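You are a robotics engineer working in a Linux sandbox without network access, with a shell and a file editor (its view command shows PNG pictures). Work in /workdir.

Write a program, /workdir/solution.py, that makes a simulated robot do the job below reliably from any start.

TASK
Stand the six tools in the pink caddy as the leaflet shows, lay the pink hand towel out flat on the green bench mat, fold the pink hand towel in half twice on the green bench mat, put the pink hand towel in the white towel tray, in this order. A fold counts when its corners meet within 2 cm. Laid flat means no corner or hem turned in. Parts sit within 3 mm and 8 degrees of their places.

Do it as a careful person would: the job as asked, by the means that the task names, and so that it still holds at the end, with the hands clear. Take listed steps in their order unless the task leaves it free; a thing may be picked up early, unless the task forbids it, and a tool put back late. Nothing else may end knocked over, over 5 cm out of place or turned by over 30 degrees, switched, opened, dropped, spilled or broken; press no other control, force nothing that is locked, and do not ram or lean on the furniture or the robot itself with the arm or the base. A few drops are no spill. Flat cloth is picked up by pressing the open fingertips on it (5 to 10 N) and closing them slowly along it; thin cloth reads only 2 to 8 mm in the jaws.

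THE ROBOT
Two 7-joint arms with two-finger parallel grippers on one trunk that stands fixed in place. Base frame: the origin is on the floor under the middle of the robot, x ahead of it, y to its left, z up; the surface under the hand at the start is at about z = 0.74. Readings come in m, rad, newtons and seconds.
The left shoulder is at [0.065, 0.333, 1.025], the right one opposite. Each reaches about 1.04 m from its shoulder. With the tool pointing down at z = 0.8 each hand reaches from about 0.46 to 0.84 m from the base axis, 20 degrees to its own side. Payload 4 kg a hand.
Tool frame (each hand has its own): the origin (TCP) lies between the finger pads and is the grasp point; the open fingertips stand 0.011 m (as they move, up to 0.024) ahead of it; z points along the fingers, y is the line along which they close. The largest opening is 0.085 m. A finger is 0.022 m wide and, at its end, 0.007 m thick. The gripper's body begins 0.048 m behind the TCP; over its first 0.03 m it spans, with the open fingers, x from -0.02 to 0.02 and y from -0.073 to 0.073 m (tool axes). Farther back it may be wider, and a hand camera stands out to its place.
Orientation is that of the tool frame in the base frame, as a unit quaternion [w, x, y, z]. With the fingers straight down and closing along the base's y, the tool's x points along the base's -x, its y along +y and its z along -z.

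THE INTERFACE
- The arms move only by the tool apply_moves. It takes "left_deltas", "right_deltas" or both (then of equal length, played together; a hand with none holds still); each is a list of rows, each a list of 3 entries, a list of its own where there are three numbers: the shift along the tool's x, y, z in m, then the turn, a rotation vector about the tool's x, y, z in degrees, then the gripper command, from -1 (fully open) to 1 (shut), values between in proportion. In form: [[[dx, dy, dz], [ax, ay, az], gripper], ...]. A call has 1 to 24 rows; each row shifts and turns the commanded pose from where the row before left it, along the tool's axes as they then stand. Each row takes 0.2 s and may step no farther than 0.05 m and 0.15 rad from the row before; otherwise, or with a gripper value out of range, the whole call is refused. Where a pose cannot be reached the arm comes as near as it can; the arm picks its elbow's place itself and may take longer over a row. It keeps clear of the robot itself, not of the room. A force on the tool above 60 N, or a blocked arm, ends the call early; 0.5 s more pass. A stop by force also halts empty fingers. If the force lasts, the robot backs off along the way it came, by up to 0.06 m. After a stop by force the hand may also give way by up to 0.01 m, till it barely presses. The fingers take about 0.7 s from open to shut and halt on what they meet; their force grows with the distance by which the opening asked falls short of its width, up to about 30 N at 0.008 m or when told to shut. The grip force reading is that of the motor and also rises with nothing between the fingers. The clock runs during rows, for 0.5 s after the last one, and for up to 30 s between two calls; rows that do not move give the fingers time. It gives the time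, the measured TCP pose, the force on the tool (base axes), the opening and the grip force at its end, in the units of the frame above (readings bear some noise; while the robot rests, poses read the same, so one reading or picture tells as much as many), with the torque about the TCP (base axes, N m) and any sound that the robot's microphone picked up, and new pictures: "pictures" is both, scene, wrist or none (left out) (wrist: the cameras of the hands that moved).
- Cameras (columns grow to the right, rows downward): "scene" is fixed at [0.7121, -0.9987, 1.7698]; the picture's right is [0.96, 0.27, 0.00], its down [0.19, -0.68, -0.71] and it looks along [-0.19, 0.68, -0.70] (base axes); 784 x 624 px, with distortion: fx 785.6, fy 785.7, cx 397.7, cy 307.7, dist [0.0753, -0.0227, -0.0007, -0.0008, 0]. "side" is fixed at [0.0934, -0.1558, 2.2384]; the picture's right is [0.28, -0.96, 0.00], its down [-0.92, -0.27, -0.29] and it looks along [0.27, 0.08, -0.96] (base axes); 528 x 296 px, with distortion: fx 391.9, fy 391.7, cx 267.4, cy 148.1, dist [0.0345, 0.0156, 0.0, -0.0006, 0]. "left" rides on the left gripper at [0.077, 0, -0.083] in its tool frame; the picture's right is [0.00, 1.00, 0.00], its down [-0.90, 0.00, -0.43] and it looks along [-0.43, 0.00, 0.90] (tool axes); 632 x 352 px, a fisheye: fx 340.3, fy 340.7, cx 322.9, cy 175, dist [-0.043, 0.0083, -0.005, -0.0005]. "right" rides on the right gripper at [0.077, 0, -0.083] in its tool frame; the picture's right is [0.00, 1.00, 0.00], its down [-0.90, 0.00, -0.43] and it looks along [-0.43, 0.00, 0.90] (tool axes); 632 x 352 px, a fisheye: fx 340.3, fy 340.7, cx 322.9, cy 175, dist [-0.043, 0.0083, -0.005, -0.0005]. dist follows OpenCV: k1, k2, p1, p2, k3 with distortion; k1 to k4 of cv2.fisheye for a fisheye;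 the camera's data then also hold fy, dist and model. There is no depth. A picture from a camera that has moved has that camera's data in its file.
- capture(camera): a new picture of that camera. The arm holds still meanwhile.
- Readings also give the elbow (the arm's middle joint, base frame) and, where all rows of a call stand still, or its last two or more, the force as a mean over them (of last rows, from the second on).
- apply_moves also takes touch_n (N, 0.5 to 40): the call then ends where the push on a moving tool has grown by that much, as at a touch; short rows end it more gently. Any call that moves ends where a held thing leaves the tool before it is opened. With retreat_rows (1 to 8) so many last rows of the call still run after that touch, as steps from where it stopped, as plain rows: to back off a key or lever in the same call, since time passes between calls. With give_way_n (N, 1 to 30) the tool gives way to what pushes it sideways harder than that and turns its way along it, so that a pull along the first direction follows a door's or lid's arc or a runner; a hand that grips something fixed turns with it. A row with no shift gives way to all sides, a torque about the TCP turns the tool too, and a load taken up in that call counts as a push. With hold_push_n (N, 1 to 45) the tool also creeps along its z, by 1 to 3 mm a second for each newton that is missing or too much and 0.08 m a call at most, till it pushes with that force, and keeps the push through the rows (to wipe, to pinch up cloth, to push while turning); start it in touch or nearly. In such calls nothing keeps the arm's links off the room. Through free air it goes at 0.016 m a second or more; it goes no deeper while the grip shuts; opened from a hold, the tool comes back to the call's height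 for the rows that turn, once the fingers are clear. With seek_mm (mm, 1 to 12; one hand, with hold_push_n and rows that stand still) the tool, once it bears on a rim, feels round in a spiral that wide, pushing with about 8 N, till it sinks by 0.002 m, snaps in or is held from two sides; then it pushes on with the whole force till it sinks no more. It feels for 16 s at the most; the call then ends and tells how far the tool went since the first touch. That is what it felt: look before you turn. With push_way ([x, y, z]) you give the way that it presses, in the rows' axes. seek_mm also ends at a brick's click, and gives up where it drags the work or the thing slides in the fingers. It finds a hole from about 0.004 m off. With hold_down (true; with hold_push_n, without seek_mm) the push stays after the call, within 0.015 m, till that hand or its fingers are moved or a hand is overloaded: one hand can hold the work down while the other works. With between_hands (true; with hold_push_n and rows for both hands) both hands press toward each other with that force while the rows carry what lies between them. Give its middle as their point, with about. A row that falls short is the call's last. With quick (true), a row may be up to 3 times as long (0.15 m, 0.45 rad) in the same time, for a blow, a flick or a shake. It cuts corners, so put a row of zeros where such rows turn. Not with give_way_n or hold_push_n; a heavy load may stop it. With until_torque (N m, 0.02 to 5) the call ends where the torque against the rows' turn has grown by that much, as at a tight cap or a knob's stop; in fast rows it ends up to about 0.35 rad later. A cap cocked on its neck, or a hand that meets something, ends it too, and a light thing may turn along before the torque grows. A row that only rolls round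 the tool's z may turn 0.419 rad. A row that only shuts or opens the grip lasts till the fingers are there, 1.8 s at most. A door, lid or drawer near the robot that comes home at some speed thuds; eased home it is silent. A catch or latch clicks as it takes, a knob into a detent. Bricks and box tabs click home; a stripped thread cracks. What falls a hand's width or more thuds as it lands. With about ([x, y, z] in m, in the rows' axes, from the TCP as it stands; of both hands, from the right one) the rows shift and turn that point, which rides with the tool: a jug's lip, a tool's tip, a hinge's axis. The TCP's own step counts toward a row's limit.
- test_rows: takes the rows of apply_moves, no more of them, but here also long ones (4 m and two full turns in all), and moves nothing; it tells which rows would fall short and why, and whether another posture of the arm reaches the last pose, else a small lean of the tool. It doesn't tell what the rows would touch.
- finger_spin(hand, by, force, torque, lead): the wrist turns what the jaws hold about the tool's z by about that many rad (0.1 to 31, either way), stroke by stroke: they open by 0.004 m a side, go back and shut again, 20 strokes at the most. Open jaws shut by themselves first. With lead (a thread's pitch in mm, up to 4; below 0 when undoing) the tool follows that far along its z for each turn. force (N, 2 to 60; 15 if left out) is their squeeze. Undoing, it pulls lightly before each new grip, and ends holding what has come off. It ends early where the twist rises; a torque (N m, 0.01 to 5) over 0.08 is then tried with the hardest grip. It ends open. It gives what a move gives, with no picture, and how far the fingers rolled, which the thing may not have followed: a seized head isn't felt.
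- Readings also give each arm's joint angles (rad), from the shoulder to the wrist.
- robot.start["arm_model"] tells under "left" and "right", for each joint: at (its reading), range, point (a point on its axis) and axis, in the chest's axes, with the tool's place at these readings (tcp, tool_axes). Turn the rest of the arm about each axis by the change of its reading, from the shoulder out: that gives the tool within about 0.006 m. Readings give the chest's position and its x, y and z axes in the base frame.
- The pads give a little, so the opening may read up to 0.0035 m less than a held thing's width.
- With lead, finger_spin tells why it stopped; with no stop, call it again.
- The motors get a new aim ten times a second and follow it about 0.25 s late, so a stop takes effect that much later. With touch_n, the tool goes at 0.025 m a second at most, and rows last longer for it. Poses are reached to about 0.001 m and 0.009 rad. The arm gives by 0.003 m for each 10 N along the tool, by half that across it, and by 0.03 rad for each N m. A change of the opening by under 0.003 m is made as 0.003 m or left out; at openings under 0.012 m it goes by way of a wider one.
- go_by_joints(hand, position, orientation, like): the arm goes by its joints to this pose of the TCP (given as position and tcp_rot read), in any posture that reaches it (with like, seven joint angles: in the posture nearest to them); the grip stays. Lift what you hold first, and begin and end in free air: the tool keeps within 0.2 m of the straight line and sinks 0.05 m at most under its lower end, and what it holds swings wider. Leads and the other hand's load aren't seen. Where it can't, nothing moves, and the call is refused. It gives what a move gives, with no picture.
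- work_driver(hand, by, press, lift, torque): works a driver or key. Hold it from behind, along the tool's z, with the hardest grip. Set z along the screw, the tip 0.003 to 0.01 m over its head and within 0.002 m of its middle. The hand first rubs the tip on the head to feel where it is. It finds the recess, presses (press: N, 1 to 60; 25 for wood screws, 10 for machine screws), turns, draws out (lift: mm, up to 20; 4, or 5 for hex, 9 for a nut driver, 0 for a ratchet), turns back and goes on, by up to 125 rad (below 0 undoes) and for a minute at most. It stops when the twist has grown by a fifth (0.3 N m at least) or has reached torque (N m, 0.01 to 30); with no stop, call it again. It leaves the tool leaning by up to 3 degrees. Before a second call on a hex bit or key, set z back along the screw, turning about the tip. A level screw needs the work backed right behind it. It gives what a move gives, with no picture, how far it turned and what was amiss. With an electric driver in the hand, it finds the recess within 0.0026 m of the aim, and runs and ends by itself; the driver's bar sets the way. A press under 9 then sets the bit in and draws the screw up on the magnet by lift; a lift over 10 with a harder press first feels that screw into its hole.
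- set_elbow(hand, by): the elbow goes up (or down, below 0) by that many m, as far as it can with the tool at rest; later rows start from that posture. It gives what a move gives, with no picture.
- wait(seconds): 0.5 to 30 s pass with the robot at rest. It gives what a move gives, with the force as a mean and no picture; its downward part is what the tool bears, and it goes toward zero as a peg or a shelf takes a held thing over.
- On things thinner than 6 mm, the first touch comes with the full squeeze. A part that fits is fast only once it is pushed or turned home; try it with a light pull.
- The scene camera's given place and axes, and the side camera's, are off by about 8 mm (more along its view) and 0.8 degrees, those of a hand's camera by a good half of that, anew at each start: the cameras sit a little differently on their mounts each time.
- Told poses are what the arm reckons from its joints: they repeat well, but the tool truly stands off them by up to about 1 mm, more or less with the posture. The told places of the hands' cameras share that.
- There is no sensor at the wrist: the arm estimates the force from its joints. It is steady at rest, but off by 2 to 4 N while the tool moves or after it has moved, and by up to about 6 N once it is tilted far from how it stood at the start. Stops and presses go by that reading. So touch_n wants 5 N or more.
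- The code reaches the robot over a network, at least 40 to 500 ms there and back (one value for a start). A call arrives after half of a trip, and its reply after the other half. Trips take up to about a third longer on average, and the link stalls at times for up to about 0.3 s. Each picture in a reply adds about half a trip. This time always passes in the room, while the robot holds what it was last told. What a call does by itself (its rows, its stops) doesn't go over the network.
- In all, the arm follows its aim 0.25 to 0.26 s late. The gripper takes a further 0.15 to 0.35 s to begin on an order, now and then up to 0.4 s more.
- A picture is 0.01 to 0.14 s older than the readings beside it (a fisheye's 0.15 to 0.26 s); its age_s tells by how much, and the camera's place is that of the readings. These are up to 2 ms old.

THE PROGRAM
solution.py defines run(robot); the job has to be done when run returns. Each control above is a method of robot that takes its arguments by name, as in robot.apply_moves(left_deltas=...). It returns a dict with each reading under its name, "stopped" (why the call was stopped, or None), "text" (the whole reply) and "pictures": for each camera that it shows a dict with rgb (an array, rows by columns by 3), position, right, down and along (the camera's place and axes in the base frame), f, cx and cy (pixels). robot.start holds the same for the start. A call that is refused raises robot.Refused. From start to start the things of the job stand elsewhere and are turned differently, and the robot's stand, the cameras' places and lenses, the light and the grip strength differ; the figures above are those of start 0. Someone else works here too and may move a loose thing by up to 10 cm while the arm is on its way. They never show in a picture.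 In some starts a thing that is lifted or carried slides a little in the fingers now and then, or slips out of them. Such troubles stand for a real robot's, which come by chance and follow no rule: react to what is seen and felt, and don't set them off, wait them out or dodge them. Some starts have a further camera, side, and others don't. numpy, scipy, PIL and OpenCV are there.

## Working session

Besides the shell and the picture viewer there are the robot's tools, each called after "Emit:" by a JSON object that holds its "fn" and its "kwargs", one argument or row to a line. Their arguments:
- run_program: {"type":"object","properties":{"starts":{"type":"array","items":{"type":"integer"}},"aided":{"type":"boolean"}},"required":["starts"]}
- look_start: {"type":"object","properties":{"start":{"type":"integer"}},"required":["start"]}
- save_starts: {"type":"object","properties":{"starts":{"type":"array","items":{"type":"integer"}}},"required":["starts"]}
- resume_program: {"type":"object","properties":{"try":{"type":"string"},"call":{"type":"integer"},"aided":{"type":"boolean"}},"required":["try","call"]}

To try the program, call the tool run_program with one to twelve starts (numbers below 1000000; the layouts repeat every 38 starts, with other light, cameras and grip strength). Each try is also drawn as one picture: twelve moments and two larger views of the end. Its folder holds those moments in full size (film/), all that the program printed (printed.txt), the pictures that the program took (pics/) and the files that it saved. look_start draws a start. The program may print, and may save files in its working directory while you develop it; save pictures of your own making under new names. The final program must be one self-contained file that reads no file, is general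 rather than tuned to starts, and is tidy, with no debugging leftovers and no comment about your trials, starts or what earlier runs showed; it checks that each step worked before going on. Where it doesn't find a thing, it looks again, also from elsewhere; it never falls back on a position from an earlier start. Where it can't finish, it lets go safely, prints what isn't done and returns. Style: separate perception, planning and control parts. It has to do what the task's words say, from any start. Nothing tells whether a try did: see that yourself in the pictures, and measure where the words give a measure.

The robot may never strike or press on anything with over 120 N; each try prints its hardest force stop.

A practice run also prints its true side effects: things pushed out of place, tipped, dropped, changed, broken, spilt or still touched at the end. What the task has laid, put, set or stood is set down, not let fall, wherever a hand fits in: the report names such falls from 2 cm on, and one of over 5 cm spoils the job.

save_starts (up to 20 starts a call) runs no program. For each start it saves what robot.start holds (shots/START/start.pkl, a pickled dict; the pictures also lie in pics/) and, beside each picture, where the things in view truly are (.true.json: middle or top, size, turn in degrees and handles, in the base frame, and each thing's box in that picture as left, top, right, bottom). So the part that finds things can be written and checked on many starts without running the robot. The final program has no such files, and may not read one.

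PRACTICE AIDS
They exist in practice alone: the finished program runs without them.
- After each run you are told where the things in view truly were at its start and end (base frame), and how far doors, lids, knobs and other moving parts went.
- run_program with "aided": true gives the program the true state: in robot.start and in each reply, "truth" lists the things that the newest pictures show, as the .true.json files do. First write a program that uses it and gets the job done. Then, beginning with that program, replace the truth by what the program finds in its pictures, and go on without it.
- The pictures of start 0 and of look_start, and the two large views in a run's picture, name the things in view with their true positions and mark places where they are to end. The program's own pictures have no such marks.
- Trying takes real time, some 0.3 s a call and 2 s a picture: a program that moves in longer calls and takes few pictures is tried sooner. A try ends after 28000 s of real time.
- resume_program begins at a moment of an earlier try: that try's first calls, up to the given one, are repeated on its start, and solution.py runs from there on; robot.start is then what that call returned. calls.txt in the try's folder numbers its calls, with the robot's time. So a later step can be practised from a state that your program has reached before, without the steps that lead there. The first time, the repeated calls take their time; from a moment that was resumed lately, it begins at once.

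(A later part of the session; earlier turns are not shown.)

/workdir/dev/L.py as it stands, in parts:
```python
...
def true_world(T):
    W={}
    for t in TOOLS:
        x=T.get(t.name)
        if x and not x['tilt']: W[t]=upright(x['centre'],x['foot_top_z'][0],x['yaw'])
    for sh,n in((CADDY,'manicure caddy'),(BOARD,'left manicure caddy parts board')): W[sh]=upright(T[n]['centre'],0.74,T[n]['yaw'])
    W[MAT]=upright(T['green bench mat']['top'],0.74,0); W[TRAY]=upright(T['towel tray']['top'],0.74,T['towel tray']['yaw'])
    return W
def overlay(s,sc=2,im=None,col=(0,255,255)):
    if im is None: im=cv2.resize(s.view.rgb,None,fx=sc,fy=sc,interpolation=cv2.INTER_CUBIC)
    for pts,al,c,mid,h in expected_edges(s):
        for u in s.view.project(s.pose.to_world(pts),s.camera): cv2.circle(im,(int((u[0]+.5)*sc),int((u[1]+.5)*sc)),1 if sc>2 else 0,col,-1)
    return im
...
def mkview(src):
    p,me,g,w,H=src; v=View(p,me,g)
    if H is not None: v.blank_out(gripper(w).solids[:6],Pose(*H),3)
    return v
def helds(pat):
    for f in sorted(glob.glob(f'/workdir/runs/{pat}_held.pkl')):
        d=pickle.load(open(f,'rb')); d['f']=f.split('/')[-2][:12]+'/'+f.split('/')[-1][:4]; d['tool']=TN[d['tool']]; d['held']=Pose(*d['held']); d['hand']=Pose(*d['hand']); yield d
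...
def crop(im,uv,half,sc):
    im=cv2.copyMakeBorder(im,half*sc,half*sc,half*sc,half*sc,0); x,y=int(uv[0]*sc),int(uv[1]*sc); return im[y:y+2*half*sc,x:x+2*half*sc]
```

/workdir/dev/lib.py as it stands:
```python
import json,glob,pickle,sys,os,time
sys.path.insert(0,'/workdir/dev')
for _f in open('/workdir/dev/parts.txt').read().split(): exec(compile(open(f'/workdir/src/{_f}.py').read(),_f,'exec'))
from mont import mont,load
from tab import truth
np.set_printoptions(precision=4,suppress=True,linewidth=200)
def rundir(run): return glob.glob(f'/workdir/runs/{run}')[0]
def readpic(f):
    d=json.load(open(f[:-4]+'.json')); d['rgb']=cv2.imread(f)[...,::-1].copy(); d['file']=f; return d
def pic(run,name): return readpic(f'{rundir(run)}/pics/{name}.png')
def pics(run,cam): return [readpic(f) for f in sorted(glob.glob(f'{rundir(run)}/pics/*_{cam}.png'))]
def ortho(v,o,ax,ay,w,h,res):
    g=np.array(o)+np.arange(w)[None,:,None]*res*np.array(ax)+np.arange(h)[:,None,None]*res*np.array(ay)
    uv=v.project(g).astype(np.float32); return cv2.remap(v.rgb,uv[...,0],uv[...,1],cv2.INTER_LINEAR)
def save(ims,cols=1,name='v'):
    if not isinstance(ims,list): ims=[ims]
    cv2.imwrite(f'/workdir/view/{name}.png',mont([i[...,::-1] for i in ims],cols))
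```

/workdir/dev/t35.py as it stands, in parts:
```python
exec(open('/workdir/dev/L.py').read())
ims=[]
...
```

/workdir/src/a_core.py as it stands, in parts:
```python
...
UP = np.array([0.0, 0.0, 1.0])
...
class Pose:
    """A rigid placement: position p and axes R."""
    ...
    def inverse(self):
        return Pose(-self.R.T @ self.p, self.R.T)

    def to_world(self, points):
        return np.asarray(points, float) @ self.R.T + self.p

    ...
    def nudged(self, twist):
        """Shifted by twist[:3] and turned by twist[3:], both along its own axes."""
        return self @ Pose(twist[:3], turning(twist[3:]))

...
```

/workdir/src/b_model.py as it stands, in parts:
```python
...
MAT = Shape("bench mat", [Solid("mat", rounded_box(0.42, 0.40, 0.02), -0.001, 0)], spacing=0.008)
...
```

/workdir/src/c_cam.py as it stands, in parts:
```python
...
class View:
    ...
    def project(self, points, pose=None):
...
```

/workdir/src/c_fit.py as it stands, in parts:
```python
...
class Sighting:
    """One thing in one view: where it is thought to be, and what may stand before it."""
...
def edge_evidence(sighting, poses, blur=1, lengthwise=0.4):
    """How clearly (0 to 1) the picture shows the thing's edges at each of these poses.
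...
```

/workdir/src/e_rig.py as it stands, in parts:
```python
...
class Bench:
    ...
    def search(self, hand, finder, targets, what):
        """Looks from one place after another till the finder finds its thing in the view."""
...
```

```bash
cd /workdir; python3 dev/st.py '069_*' | cut -c1-1000; grep -c seek_mm runs/069_*/log.txt | tr '\n' ' '; echo; grep -h seen_at runs/069_*/log.txt | cut -c13- | sort | uniq -c | sort -k3 | head -40
```

```text
152 g30 0.44 |w0 FORCE g4/4 0.48 |w180 g8/12 0.49 |w0 g9 0.47 |w180 g8/5 0.48 |w0 g3 0.45 |w180 g5/9 0.55 |w0 g4/4 0.94 |w180 g4/4 1.0 |F1 w0 g8/8 g3/6 0.53 L-6,+7 R+6,+8 |F2 w91 g10 0.27 +7,+5 +16,+6 +0,+11 =17 ^33 <est17> |S4 w85 0.28 +8,+5 +16,+6 +0,+11 =17 ^31 <est17> |L4 w82 g10 0.26 +5,+4 +7,+1 -8,+2 =15 ^39 <est14>
153 g30 0.47 |w0 g5/8 0.94 |w180 g4/5 1.0 |F1 w0 g4/8 g2/4 0.52 L-8,+6 R+4,+9 |F2 w91 0.52 |F2 w91 0.52 |F2 w91 0.52 |F2 w91 0.52 |F2 w91 0.52 |F2 w91 0.52 |F2 w91 0.52 |F2 w91 0.52 |F2 w91 0.52 |F2 w91 0.52 |F2 w91 0.52 |F2 w91 0.52 |F2 w91 0.52 |F2 w91 0.52 |F2 w91 0.52 |F2 w91 0.52 |F2 w91 0.52 |F2 w91 0.52 |F2 w91 0.52 |F2 w91 g7 0.28 +7,+8 +9,+4 -4,+5 =13 ^33 <est13> |S4 w73 0.28 +6,+7 +8,+2 -6,+3 =14 ^33 <est13> |L4 w70 g10 0.26 +6,+6 +9,+1 -4,-1 =13 ^43 <est9>
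154 0.44 |w0 g5/10 0.88 |w180 FORCE g4/5 0.88 |w0 g4/6 0.94 |w180 g4/4 1.0 |F1 w-1 g3/3 0.53 L-4,+9 R+5,+10 |F2 w89 g8 0.27 +9,+4 +10,+4 +3,+8 =11 ^34 <est6> |S4 w86 0.27 +9,+4 +9,+5 +1,+8 =10 ^33 <est7> |L4 w85 g12 0.26 +9,+2 +5,-3 +0,+2 =9 ^44 <est7>
158 g18 g16 g30 0.38 |w0 g7/10 0.93 |w180 g4/4 1.0 |F1 w0 g7/6 g6/4 0.53 L-3,+7 R+7,+11 |F2 w91 g7 0.27 +7,+3 +9,+3 +2,+10 =10 ^33 <est10> |S4 w91 0.28 +7,+3 +9,+2 +2,+9 =10 ^33 <est11> |L4 w89 g10 0.26 +6,+0 +6,-2 -5,+4 =13 ^41 <est9>
160 0.38 |w0 g6/4 0.76 |w180 g4/4 0.99 |F1 w178 g6/6 g2/3 0.53 L+2,-13 R-6,-10 |F2 w89 g7 0.28 +9,-7 +3,-3 -2,-3 =12 ^39 <est6> |S4 w113 0.27 +9,-6 +4,-2 -2,-1 =12 ^37 <est8> |L4 w114 g10 0.26 +11,-7 +10,-1 +3,-3 =13 ^44 <est6>
161 g30 g30 g30 0.4 |w0 g4/9 0.94 |w180 g4/5 1.0 |F1 w0 g7/7 g3/5 0.53 L-5,+12 R+6,+9 |F2 w89 g7 0.27 +11,+5 +5,+0 -1,+5 =12 ^32 <est6> |S4 w90 0.27 +11,+5 +5,+0 -1,+5 =12 ^33 <est6> |L4 w89 g10 0.26 +10,+4 +5,-4 -3,+0 =14 ^41 <est9>
162 g16 g16 [the left hand was stopped on its way] [the corrector pen was not found] [the corrector pen was not found] [the corrector pen was not found] [the corrector pen was not found] [the corrector pen was not found] [the corrector pen was not found]
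163 0.46 |w-3 g5/7 SLIP 0.91 |w177 g5/5 1.0 |F1 w-3 g6/8 g3/6 0.52 L-8,+7 R+18,+15 |F2 w91 g14 0.27 +7,+8 +14,+12 +4,+24 =24 ^49 <est11> <flap> |L4 w-3 g0 g6 0.37 -9,+30 +200,+25 +192,+3 =209 ^38 |w177 g16/9 0.39 |w-3 g12 0.37 |w177 g6/7 0.57 |w-3 g5/12 0.56 |w-3 g6 0.42 |w177 g7/5 0.78 |w-3 g5/5 1.0 |F1 w-2 g7/4 g2/3 0.53 L-4,+9 R+3,+15 |F2 w89 g8 0.26 +11,+4 +13,+10 +5,+8 =16 ^35 <est13> |S4 w70 0.28 +11,+3 +12,+10 +4,+8 =16 ^31 <est14> |L4 w67 g18 0.26 +10,+3 +12,+7 +2,+7 =14 ^41 <est10>
166 g18 g30 0.44 |w0 g5/5 0.95 |w180 g4/5 SLIP 1.0 |F1 w0 g6/7 g2/3 0.51 L-12,+7 R+6,+11 |F2 w91 g7 0.28 +8,+10 +9,+6 -4,+9 =13 ^33 <est14> |S4 w104 SLIP 0.28 +9,+9 +9,+5 -4,+7 =14 ^31 <est13> |L4 w102 g9 0.27 +6,+5 +10,+5 -10,+2 =20 ^38 <est18>
168 g30 0.44 |w0 g5/10 0.94 |w180 g4/5 1.0 |F1 w179 g6/4 g3/4 0.52 L+21,-12 R+6,-4 |F2 w87 g6 0.27 +3,+7 +8,+2 -8,-5 =17 ^52 <est14> <flap> |L4 w0 g4 g4 0.58 -297,+9 -58,-46 +142,+2 =439 ^34 |w0 g8/5 0.84 |w180 g4/4 1.0 |F1 w1 g8/8 g2/4 0.52 L-3,+9 R+1,+13 |F2 w92 g8 0.28 +10,+2 -4,+1 -8,+0 =18 ^35 <est11> |S4 w104 0.27 +10,+2 -4,+1 -7,+1 =17 ^33 <est12> |L4 w102 g16 0.27 +16,+3 -1,+0 -4,+7 =20 ^40 <est20>
169 0.45 |w0 g4/4 1.0 |F1 w1 g6/2 g3/2 g3 g2 0.53 L-13,+7 R+2,+11 |F2 w91 g12 0.28 +8,+13 +7,+9 -4,+10 =15 ^37 <est12> |S4 w79 0.28 +7,+13 +6,+8 -5,+8 =14 ^37 <est11> |L4 w79 g17 0.26 +6,+7 +9,+3 -4,+2 =12 ^40 <est12>
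170 g18 g30 0.36 |w3 g6/5 0.99 |w183 g4/4 1.0 |F1 w3 g6/3 g2/2 0.52 L-5,+6 R+6,+8 |F2 w93 g6 0.27 +6,+5 +9,+2 -6,+3 =15 ^32 <est14> |S4 w122 0.28 +6,+4 +9,+1 -5,+4 =14 ^32 <est15> |L4 w118 g9 0.27 +3,+4 +11,+1 -9,-2 =20 ^40 <est16>
runs/069_start152/log.txt:1 runs/069_start153/log.txt:1 runs/069_start154/log.txt:0 runs/069_start158/log.txt:3 runs/069_start160/log.txt:0 runs/069_start161/log.txt:3 runs/069_start162/log.txt:2 runs/069_start163/log.txt:0 runs/069_start166/log.txt:2 runs/069_start168/log.txt:1 runs/069_start169/log.txt:0 runs/069_start170/log.txt:2 
      1  seen_at balm stick 0.65
      1  seen_at dusting brush 0.67
      1  seen_at dusting brush 0.69
      1  seen_at glass nail file 0.61
      1  seen_at glass nail file 0.63
      1  seen_at glass nail file 0.67
      1  seen_at glass nail file 0.68
      1  seen_at glass nail file 0.69
```

```bash
cd /workdir; sed -n '/plan corrector pen/,$p' runs/069_start162/log.txt | grep -v "track parts\|capture\|go_by" | cut -c1-250 | head -75
```

```text
 283.2   447 plan corrector pen (Grip(turn=180, pitch=0, height=0.062), 0)
 293.5   461 track corrector pen 98 / 124 [-0.9  0.3 -4.6] [0.4357 0.3269 0.744 ] yaw -90.9 z [0. 0. 1.] TRUE [0.437, 0.327, 0.8] yaw -90.0 tilt 0 z [0.744, 0.856]
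 296.2   463   #124 apply 1  | l [0.4368, 0.3216, 0.9266] e=[ 0.2 -0.1 -0.4] [0.1 0.1 0. ] F=[0.0, 0.6, -0.4] w=0.0296 gf=0.1  
 297.7   465   #125 apply 3  | l [0.4385, 0.3272, 0.8901] e=[-0.4  0.6 -0.8] [ 0.   0.  -0.1] F=[-0.5, 1.3, -0.2] w=0.0296 gf=0.1  
 297.7   466 track corrector pen 101 / 123 [-1.   1.3 -2.5] [0.4358 0.3272 0.744 ] yaw -90.9 z [0. 0. 1.] TRUE [0.437, 0.327, 0.8] yaw -90.0 tilt 0 z [0.744, 0.856]
 302.1   471   #127 apply 14 {'touch_n': 9} | l [0.4387, 0.3257, 0.8296] e=[-0.3 -0.1 -0.2] [ 0.1  0.1 -0.2] F=[0.7, 0.1, -0.7] w=0.0296 gf=0.1  
 304.9   476   #128 apply 7  | l [0.4386, 0.3257, 0.8299] e=[-0.4 -0.1  0.1] [ 0.   0.  -0.2] F=[0.3, 0.5, -0.8] w=0.016 gf=32.0  
 306.5   479   #129 apply 3  | l [0.4387, 0.3256, 0.8601] e=[ 0.1 -0.1  0.2] [ 0.1  0.1 -0. ] F=[0.2, 0.9, -2.1] w=0.016 gf=31.9  
 308.8   483   #130 apply 6  | l [0.4388, 0.3257, 0.9872] e=[0.1 0.1 0.3] [ 0.   0.  -0.1] F=[0.7, 1.2, -1.9] w=0.016 gf=31.9  
 310.8   488 INHAND corrector pen true-nominal [1.8 0.4 0.3] true-fit [2.7 2.5 0.1] fit tip [-0. -6. -0.] tilt 1 yaw 0.5
 310.8   488 track caddy 117 / 125 [-0.1 -1.1 -3.7] [0.5611 0.3962 0.74  ] yaw -104.8 z [0. 0. 1.] TRUE [0.561, 0.396, 0.76] yaw -105.0 tilt 0 z [0.74, 0.78]
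 313.6   492   #133 apply 6  | l [0.549, 0.341, 0.8773] e=[-0.3 -0.4 -0.5] [0.1 0.1 0.2] F=[0.1, 0.5, -0.9] w=0.016 gf=31.8  
 313.6   494 INHAND corrector pen true-nominal [3.2 2.4 0.5] true-fit [2.9 2.4 0.5] fit tip [0. 0. 0.] tilt 6 yaw -0.0
 313.6   494 track caddy 73 / 81 [-0.   0.3  6.5] [0.5611 0.3965 0.74  ] yaw -104.4 z [0. 0. 1.] TRUE [0.561, 0.396, 0.76] yaw -105.0 tilt 0 z [0.74, 0.78]
 316.5   497   #135 apply 11 {'touch_n': 8} | l [0.5487, 0.3409, 0.8655] e=[0. 0. 0.] [0. 0. 0.] F=[-0.4, 0.5, -0.4] w=0.016 gf=31.6 stopped in row 6 (left hand): the force on the tool changed  
 334.0   529   #136 apply 4 {'hold_push_n': 10, 'seek_mm': 4} | l [0.5497, 0.3419, 0.8647] e=[0. 0. 0.] [0. 0. 0.] F=[-1.6, -1.4, 6.8] w=0.016 gf=32.3  ['the left tool went since the first touch: [0.0003, 0.0011, -0.0009]']
 335.3   532   #137 apply 2  | l [0.5489, 0.3431, 0.873] e=[0. 0. 0.] [0. 0. 0.] F=[-0.1, -0.3, -2.2] w=0.016 gf=32.4  
 337.4   535   #138 apply 6  | l [0.5485, 0.3421, 0.9869] e=[-0.8  0.4  0.1] [-0.1  0.2  0.1] F=[-0.6, 0.1, -2.5] w=0.016 gf=32.0  
 337.4   537 INHAND corrector pen true-nominal [2.5 1.5 0.9] true-fit [ 2.2  1.2 -0.5] fit tip [0. 1. 0.] tilt 3 yaw 0.5
 337.4   537 track caddy 97 / 130 [ 0.1 -0.1 -4. ] [0.5611 0.3964 0.74  ] yaw -104.7 z [0. 0. 1.] TRUE [0.561, 0.396, 0.76] yaw -105.0 tilt 0 z [0.74, 0.78]
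 340.2   541   #140 apply 6  | l [0.5477, 0.342, 0.8756] e=[-1.3  0.3 -0.9] [ 0.2 -0.1 -0.1] F=[-1.1, 0.0, -1.5] w=0.016 gf=31.7  
 340.2   543 INHAND corrector pen true-nominal [ 2.9  1.5 -0.1] true-fit [ 3.3  3.1 -0.2] fit tip [ 0. -5. -0.] tilt 3 yaw 0.6
 340.2   543 track caddy 67 / 73 [-0.1  0.1  3.6] [0.5611 0.3965 0.74  ] yaw -104.5 z [0. 0. 1.] TRUE [0.561, 0.396, 0.76] yaw -105.0 tilt 0 z [0.74, 0.78]
 343.0   546   #142 apply 11 {'touch_n': 8} | l [0.5476, 0.3414, 0.8645] e=[0. 0. 0.] [0. 0. 0.] F=[-0.6, -1.1, -0.1] w=0.016 gf=31.5 stopped in row 6 (left hand): the force on the tool changed  
 355.5   567   #143 apply 4 {'hold_push_n': 10, 'seek_mm': 4} | l [0.5464, 0.3377, 0.8362] e=[0. 0. 0.] [0. 0. 0.] F=[-0.7, 1.6, -0.6] w=0.016 gf=31.9 stopped in row 4 (left hand): it sank and bears again, or is ['the left tool went since the first t
 355.5   570 INHAND corrector pen true-nominal [3.1 2.6 0.1] true-fit [ 4.7  9.1 -1.6] fit tip [ -0. -20.   0.] tilt 2 yaw 0.5
 357.8   572   #145 apply 4  | l [0.5464, 0.3378, 0.8713] e=[0.  0.1 0.3] [ 0.1 -0.1 -0. ] F=[0.2, -0.2, -2.1] w=0.016 gf=32.6  
 359.7   574   #146 apply 5  | l [0.5458, 0.3382, 0.9834] e=[-0.6  0.4  0.1] [0. 0. 0.] F=[-0.5, 0.5, -1.4] w=0.016 gf=31.8  
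 361.9   579 INHAND corrector pen true-nominal [4.  9.2 2.1] true-fit [4.1 6.  2.5] fit tip [-1.  9.  0.] tilt 22 yaw 0.5
 361.9   579 track caddy 68 / 84 [ 0.4  0.1 -2.2] [0.5615 0.3966 0.74  ] yaw -104.6 z [0. 0. 1.] TRUE [0.561, 0.396, 0.76] yaw -105.0 tilt 0 z [0.74, 0.78]
 365.0   583   #149 apply 7  | l [0.5493, 0.3294, 0.8834] e=[0. 0. 0.] [0. 0. 0.] F=[-2.7, -12.1, 10.6] w=0.016 gf=32.7  
 365.0   583 SETBACK the left hand was stopped on its way
 366.9   586   #150 apply 5  | l [0.549, 0.3397, 0.9786] e=[0. 0. 0.] [0. 0. 0.] F=[0.9, -0.8, -0.5] w=0.016 gf=32.0  
 370.8   592   #152 apply 5  | l [0.4389, 0.3231, 0.8629] e=[-0.3  0.5 -0.1] [-0.1  0.2 -0.1] F=[0.4, 0.5, 0.1] w=0.016 gf=32.3  
 373.7   596   #153 apply 10 {'touch_n': 8} | l [0.4394, 0.3228, 0.8259] e=[ 0.2  0.2 -0.1] [-0.1  0.2 -0.1] F=[1.5, 0.2, -0.4] w=0.016 gf=32.1  
 375.8   598   #154 apply 4  | l [0.4395, 0.3228, 0.8259] e=[ 0.3  0.2 -0.1] [-0.1  0.2 -0.1] F=[1.3, 0.1, 0.0] w=0.0296 gf=0.0  
 377.7   601   #155 apply 5  | l [0.4392, 0.3228, 0.9269] e=[-0.3  0.   0.3] [ 0.1  0.1 -0.1] F=[0.1, 0.8, 0.2] w=0.0296 gf=0.1  
 379.8   603   #156 apply 1  | l [0.4391, 0.3232, 0.9264] e=[-0.4  0.4 -0.2] [-0.   0.  -0.1] F=[0.4, 1.1, 0.2] w=0.0851 gf=0.1  
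 384.0   611 find caddy [0.5633 0.4076 0.74  ] yaw -104.6 z [0. 0. 1.] TRUE [0.562, 0.406, 0.76] yaw -105.0 tilt 0 z [0.74, 0.78]
 384.0   611 find parts board [0.4376 0.3076 0.74  ] yaw -90.4 z [0. 0. 1.] TRUE [0.436, 0.307, 0.752] yaw -91.0 tilt 0 z [0.74, 0.764]
 405.6   639 find parts board [0.4369 0.3065 0.74  ] yaw -90.5 z [0. 0. 1.] TRUE [0.436, 0.307, 0.752] yaw -91.0 tilt 0 z [0.74, 0.764]
 405.6   640 find corrector pen None TRUE [0.438, 0.325, 0.769] yaw 165.0 tilt 90 z [0.757, 0.781]
 421.6   661 find corrector pen None TRUE [0.438, 0.325, 0.769] yaw 165.0 tilt 90 z [0.757, 0.781]
 425.1   664   #171 apply 3  | l [0.5173, 0.2997, 0.9871] e=[-0.1 -0.3  0.1] [-0.2 -0.2 -0. ] F=[1.1, -0.4, -1.1] w=0.0851 gf=0.0  
 436.5   679 find corrector pen None TRUE [0.438, 0.325, 0.769] yaw 165.0 tilt 90 z [0.757, 0.781]
 451.8   698 find corrector pen None TRUE [0.438, 0.325, 0.769] yaw 165.0 tilt 90 z [0.757, 0.781]
 467.8   716 find corrector pen None TRUE [0.438, 0.325, 0.769] yaw 165.0 tilt 90 z [0.757, 0.781]
 483.4   740 find corrector pen None TRUE [0.438, 0.325, 0.769] yaw 165.0 tilt 90 z [0.757, 0.781]
 483.4   740 SETBACK the corrector pen was not found
 492.7   753 find caddy [0.563  0.4076 0.74  ] yaw -104.6 z [0. 0. 1.] TRUE [0.562, 0.406, 0.76] yaw -105.0 tilt 0 z [0.74, 0.78]
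 492.7   753 find parts board [0.4373 0.3077 0.74  ] yaw -90.5 z [0. 0. 1.] TRUE [0.436, 0.307, 0.752] yaw -91.0 tilt 0 z [0.74, 0.764]
 514.4   783 find parts board [0.437  0.3068 0.74  ] yaw -90.6 z [0. 0. 1.] TRUE [0.436, 0.307, 0.752] yaw -91.0 tilt 0 z [0.74, 0.764]
 514.4   785 find corrector pen None TRUE [0.438, 0.325, 0.769] yaw 165.0 tilt 90 z [0.757, 0.781]
 530.4   809 find corrector pen None TRUE [0.438, 0.325, 0.769] yaw 165.0 tilt 90 z [0.757, 0.781]
 533.8   812   #209 apply 3  | l [0.5173, 0.3004, 0.9872] e=[-0.1  0.4  0.2] [-0.1 -0.2 -0. ] F=[0.8, 2.4, -1.6] w=0.0851 gf=0.0  
 545.1   830 find corrector pen None TRUE [0.438, 0.325, 0.769] yaw 165.0 tilt 90 z [0.757, 0.781]
 560.4   854 find corrector pen None TRUE [0.438, 0.325, 0.769] yaw 165.0 tilt 90 z [0.757, 0.781]
 576.6   877 find corrector pen None TRUE [0.438, 0.325, 0.769] yaw 165.0 tilt 90 z [0.757, 0.781]
 592.4   900 find corrector pen None TRUE [0.438, 0.325, 0.769] yaw 165.0 tilt 90 z [0.757, 0.781]
 592.4   900 SETBACK the corrector pen was not found
 601.9   912 find caddy [0.5634 0.4075 0.74  ] yaw -104.7 z [0. 0. 1.] TRUE [0.562, 0.406, 0.76] yaw -105.0 tilt 0 z [0.74, 0.78]
 601.9   913 find parts board [0.4375 0.3075 0.74  ] yaw -90.5 z [0. 0. 1.] TRUE [0.436, 0.307, 0.752] yaw -91.0 tilt 0 z [0.74, 0.764]
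 623.4   941 find parts board [0.437  0.3067 0.74  ] yaw -90.5 z [0. 0. 1.] TRUE [0.436, 0.307, 0.752] yaw -91.0 tilt 0 z [0.74, 0.764]
 623.4   943 find corrector pen None TRUE [0.438, 0.325, 0.769] yaw 165.0 tilt 90 z [0.757, 0.781]
 639.9   968 find corrector pen None TRUE [0.438, 0.325, 0.769] yaw 165.0 tilt 90 z [0.757, 0.781]
 643.8   972   #247 apply 3  | l [0.5171, 0.2997, 0.9874] e=[-0.3 -0.3  0.4] [ 0.2 -0.2  0.1] F=[0.3, 0.2, 0.2] w=0.0851 gf=0.0  
 655.2   992 find corrector pen None TRUE [0.438, 0.325, 0.769] yaw 165.0 tilt 90 z [0.757, 0.781]
 671.1  1015 find corrector pen None TRUE [0.438, 0.325, 0.769] yaw 165.0 tilt 90 z [0.757, 0.781]
 687.3  1042 find corrector pen None TRUE [0.438, 0.325, 0.769] yaw 165.0 tilt 90 z [0.757, 0.781]
 703.5  1067 find corrector pen None TRUE [0.438, 0.325, 0.769] yaw 165.0 tilt 90 z [0.757, 0.781]
 703.5  1067 SETBACK the corrector pen was not found
 713.2  1079 find caddy [0.5633 0.4077 0.74  ] yaw -104.6 z [0. 0. 1.] TRUE [0.562, 0.406, 0.76] yaw -105.0 tilt 0 z [0.74, 0.78]
 713.2  1080 find parts board [0.4375 0.3078 0.74  ] yaw -90.5 z [0. 0. 1.] TRUE [0.436, 0.307, 0.752] yaw -91.0 tilt 0 z [0.74, 0.764]
 735.3  1112 find parts board [0.4369 0.3068 0.74  ] yaw -90.5 z [0. 0. 1.] TRUE [0.436, 0.307, 0.752] yaw -91.0 tilt 0 z [0.74, 0.764]
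 735.3  1113 find corrector pen None TRUE [0.438, 0.325, 0.769] yaw 165.0 tilt 90 z [0.757, 0.781]
```

```bash
cd /workdir; cat > dev/t36.py <<'EOF'
exec(open('/workdir/dev/L.py').read())
ims=[]; g=None
for d in helds(sys.argv[1]+'/d*'):
    t=d['tool']
    if sys.argv[2] not in t.name: continue
    g=g or d['held']; v=mkview(d['view']); W={s:P for s,P in true_world(d['truth']).items() if s is not t and s is not MAT}
    s=Sighting(v,t,d['hand']@g,W,by_colour=False); uv=v.project((d['hand']@g).to_world(UP*t.height/2))
    ims+=[crop(cv2.resize(v.rgb,None,fx=3,fy=3,interpolation=cv2.INTER_CUBIC),uv,70,3),crop(overlay(s,3),uv,70,3)]
    pads=Pose([0,0,0.008]); tips=np.arange(-20,21,2)
    print(d['f'],(edge_evidence(s,[d['hand']@pads.nudged([0,0,0,0,math.radians(a),0])@pads.inverse()@g for a in tips],2,0.1)*100).round().astype(int), edge_evidence(s,[s.pose]))
save(ims,4)
EOF
timeout 100 python3 dev/t36.py 069_start162 pen; grep -h INHAND runs/069_*/log.txt | awk '{ $1="";$2="";$3=""; print}' | sed 's/true-nominal//; s/true-fit/F/' | python3 -c "
import sys,re
for l in sys.stdin:
    m=re.search(r'fit tip \[(.*?)\]',l)
    if not m or max(abs(float(x)) for x in m[1].split()[:2])>=3: print(l.strip())
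"; grep -h INHAND runs/069_*/log.txt | wc -l
```

```text
069_start162/d132 [37 42 43 43 52 51 52 53 54 69 64 79 80 86 78 58 50 49 49 48 49] [0.6698]
069_start162/d134 [45 45 51 55 62 61 59 61 58 69 71 78 75 77 80 74 59 58 55 53 52] [0.6946]
069_start162/d139 [46 44 45 54 55 55 52 51 52 54 77 77 73 78 84 86 85 86 84 74 67] [0.7777]
069_start162/d141 [41 45 47 50 61 62 60 62 60 57 76 75 65 68 76 77 70 74 71 72 73] [0.7691]
069_start162/d144 [49 48 46 48 59 55 67 71 72 69 75 66 66 69 70 74 72 74 73 77 76] [0.6358]
069_start162/d148 [49 48 50 50 51 52 55 59 62 63 64 78 83 79 74 73 75 78 80 81 79] [0.6969]
balm stick  [-0.3 -1.3 -1.5] F [-0.6 1.2 -1.1] fit tip [ 0. -7. 0.] tilt 1 yaw -0.2
balm stick  [-0.8 -0.1 -0.3] F [-0.7 -2. -1.5] fit tip [ 0. 5. -0.] tilt 8 yaw -0.4
corrector pen  [1.8 0.4 0.3] F [2.7 2.5 0.1] fit tip [-0. -6. -0.] tilt 1 yaw 0.5
corrector pen  [ 2.9 1.5 -0.1] F [ 3.3 3.1 -0.2] fit tip [ 0. -5. -0.] tilt 3 yaw 0.6
corrector pen  [3.1 2.6 0.1] F [ 4.7 9.1 -1.6] fit tip [ -0. -20. 0.] tilt 2 yaw 0.5
corrector pen  [4. 9.2 2.1] F [4.1 6. 2.5] fit tip [-1. 9. 0.] tilt 22 yaw 0.5
corrector pen  [ 3.2 1.7 -2.9] F [ 2.6 0.6 -3.8] fit tip [0. 4. 0.] tilt 1 yaw -0.2
163
```

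View /workdir/view/v.png

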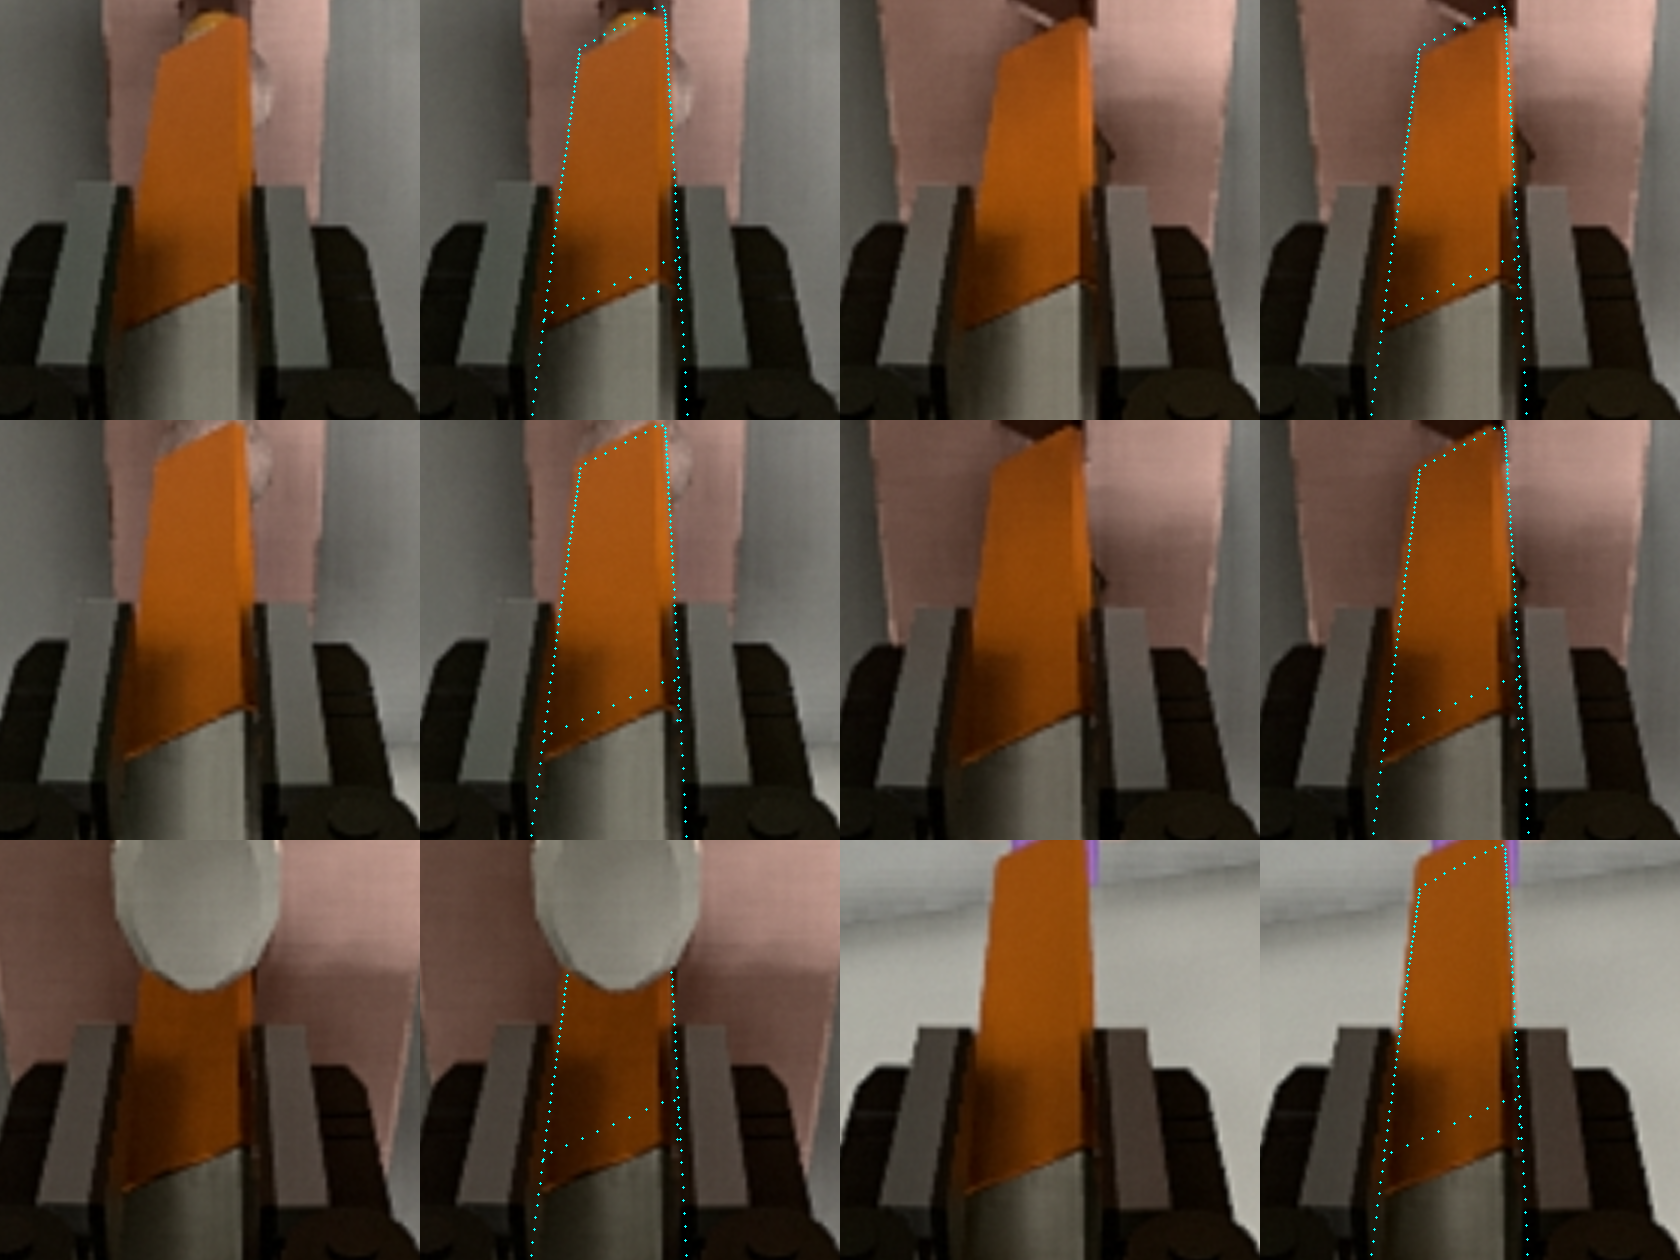

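```bash
cd /workdir && ls src dev && wc -l src/*.py && grep CORNER runs/069_start153/log.txt | head -20
```

```text
dev:
L.py
all.sh
build.sh
cal005.pkl
cheat.py
col.py
crop.py
ed.py
f1.py
fake.py
fc.py
fh.py
film.py
fitcad.py
hooks.py
hp.py
ins.py
lg.sh
lib.py
lim.py
mont.py
moved.py
names.py
nofit.py
of.sh
ovl.py
parts.txt
pk.py
prof.py
res.py
sc.py
sh3.sh
show.py
skip.py
sq.py
st.py
t1.py
t10.py
t11.py
t12.py
t13.py
t14.py
t15.py
t16.py
t17.py
t2.py
t20.py
t21.py
t22.py
t23.py
t24.py
t25.py
t26.py
t3.py
t30.py
t31.py
t32.py
t33.py
t34.py
t35.py
t36.py
t4.py
t5.py
t6.py
t7.py
t8.py
t9.py
t_kin.py
tab.py
tf.py
tl.sh
tw.py
var.py
x1.py
x10.py
x11.py
x12.py
x13.py
x14.py
x15.py
x16.py
x17.py
x18.py
x19.py
x2.py
x3.py
x4.py
x5.py
x6.py
x7.py
x8.py
x9.py
x_base.py
x_cam.py
x_ctl.py
x_kin.py

src:
a_core.py
b_model.py
b_model0.py
c_cam.py
c_find.py
c_fit.py
c_towel.py
d_cloth.py
d_kin.py
d_plan.py
e_rig.py
e_tools.py
e_towel.py
f_run.py
   118 src/a_core.py
   264 src/b_model.py
     1 src/b_model0.py
   103 src/c_cam.py
   192 src/c_find.py
   172 src/c_fit.py
   195 src/c_towel.py
   505 src/d_cloth.py
    99 src/d_kin.py
   270 src/d_plan.py
   188 src/e_rig.py
   281 src/e_tools.py
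   318 src/e_towel.py
    17 src/f_run.py
  2723 total
 488.6   960 CORNER [0.5 2.5] true [[0.6, 1.1]]
 488.6   962 CORNER [ 1.5 -2.5] true [[1.4, -2.0]]
 504.2  1017 CORNER [2.  5.5] true [[-2.5, 6.7]]
 504.2  1020 CORNER [ 1.  -4.5] true [[-1.6, -4.6]]
 542.4  1088 CORNER None true [[-9.2, 1.7], [-0.3, -2.5]]
 560.6  1113 CORNER None true [[-9.6, 1.0], [-0.7, -3.1]]
 575.6  1135 CORNER None true [[-9.5, 1.3], [-0.6, -2.8]]
 592.3  1157 CORNER None true [[-9.2, 2.2], [-0.3, -2.0]]
 609.7  1181 CORNER None true [[-9.4, 2.3], [-0.5, -1.9]]
 624.9  1200 CORNER None true [[-9.0, 1.9], [-0.0, -2.3]]
 640.4  1220 CORNER None true [[-9.7, 1.8], [-0.8, -2.4]]
 659.0  1242 CORNER None true [[-9.6, 1.4], [-0.7, -2.7]]
 673.9  1260 CORNER None true [[-9.5, 2.2], [-0.5, -1.9]]
 690.5  1277 CORNER None true [[-9.7, 1.6], [-0.7, -2.5]]
 707.8  1296 CORNER None true [[-9.2, 1.4], [-0.3, -2.8]]
 724.2  1315 CORNER None true [[-9.3, 2.6], [-0.3, -1.6]]
 741.6  1337 CORNER None true [[-9.1, 2.4], [-0.2, -1.8]]
 759.4  1357 CORNER None true [[-9.0, 2.4], [-0.1, -1.7]]
 776.0  1374 CORNER None true [[-9.6, 1.8], [-0.6, -2.3]]
 791.2  1390 CORNER None true [[-9.2, 2.3], [-0.3, -1.9]]
```

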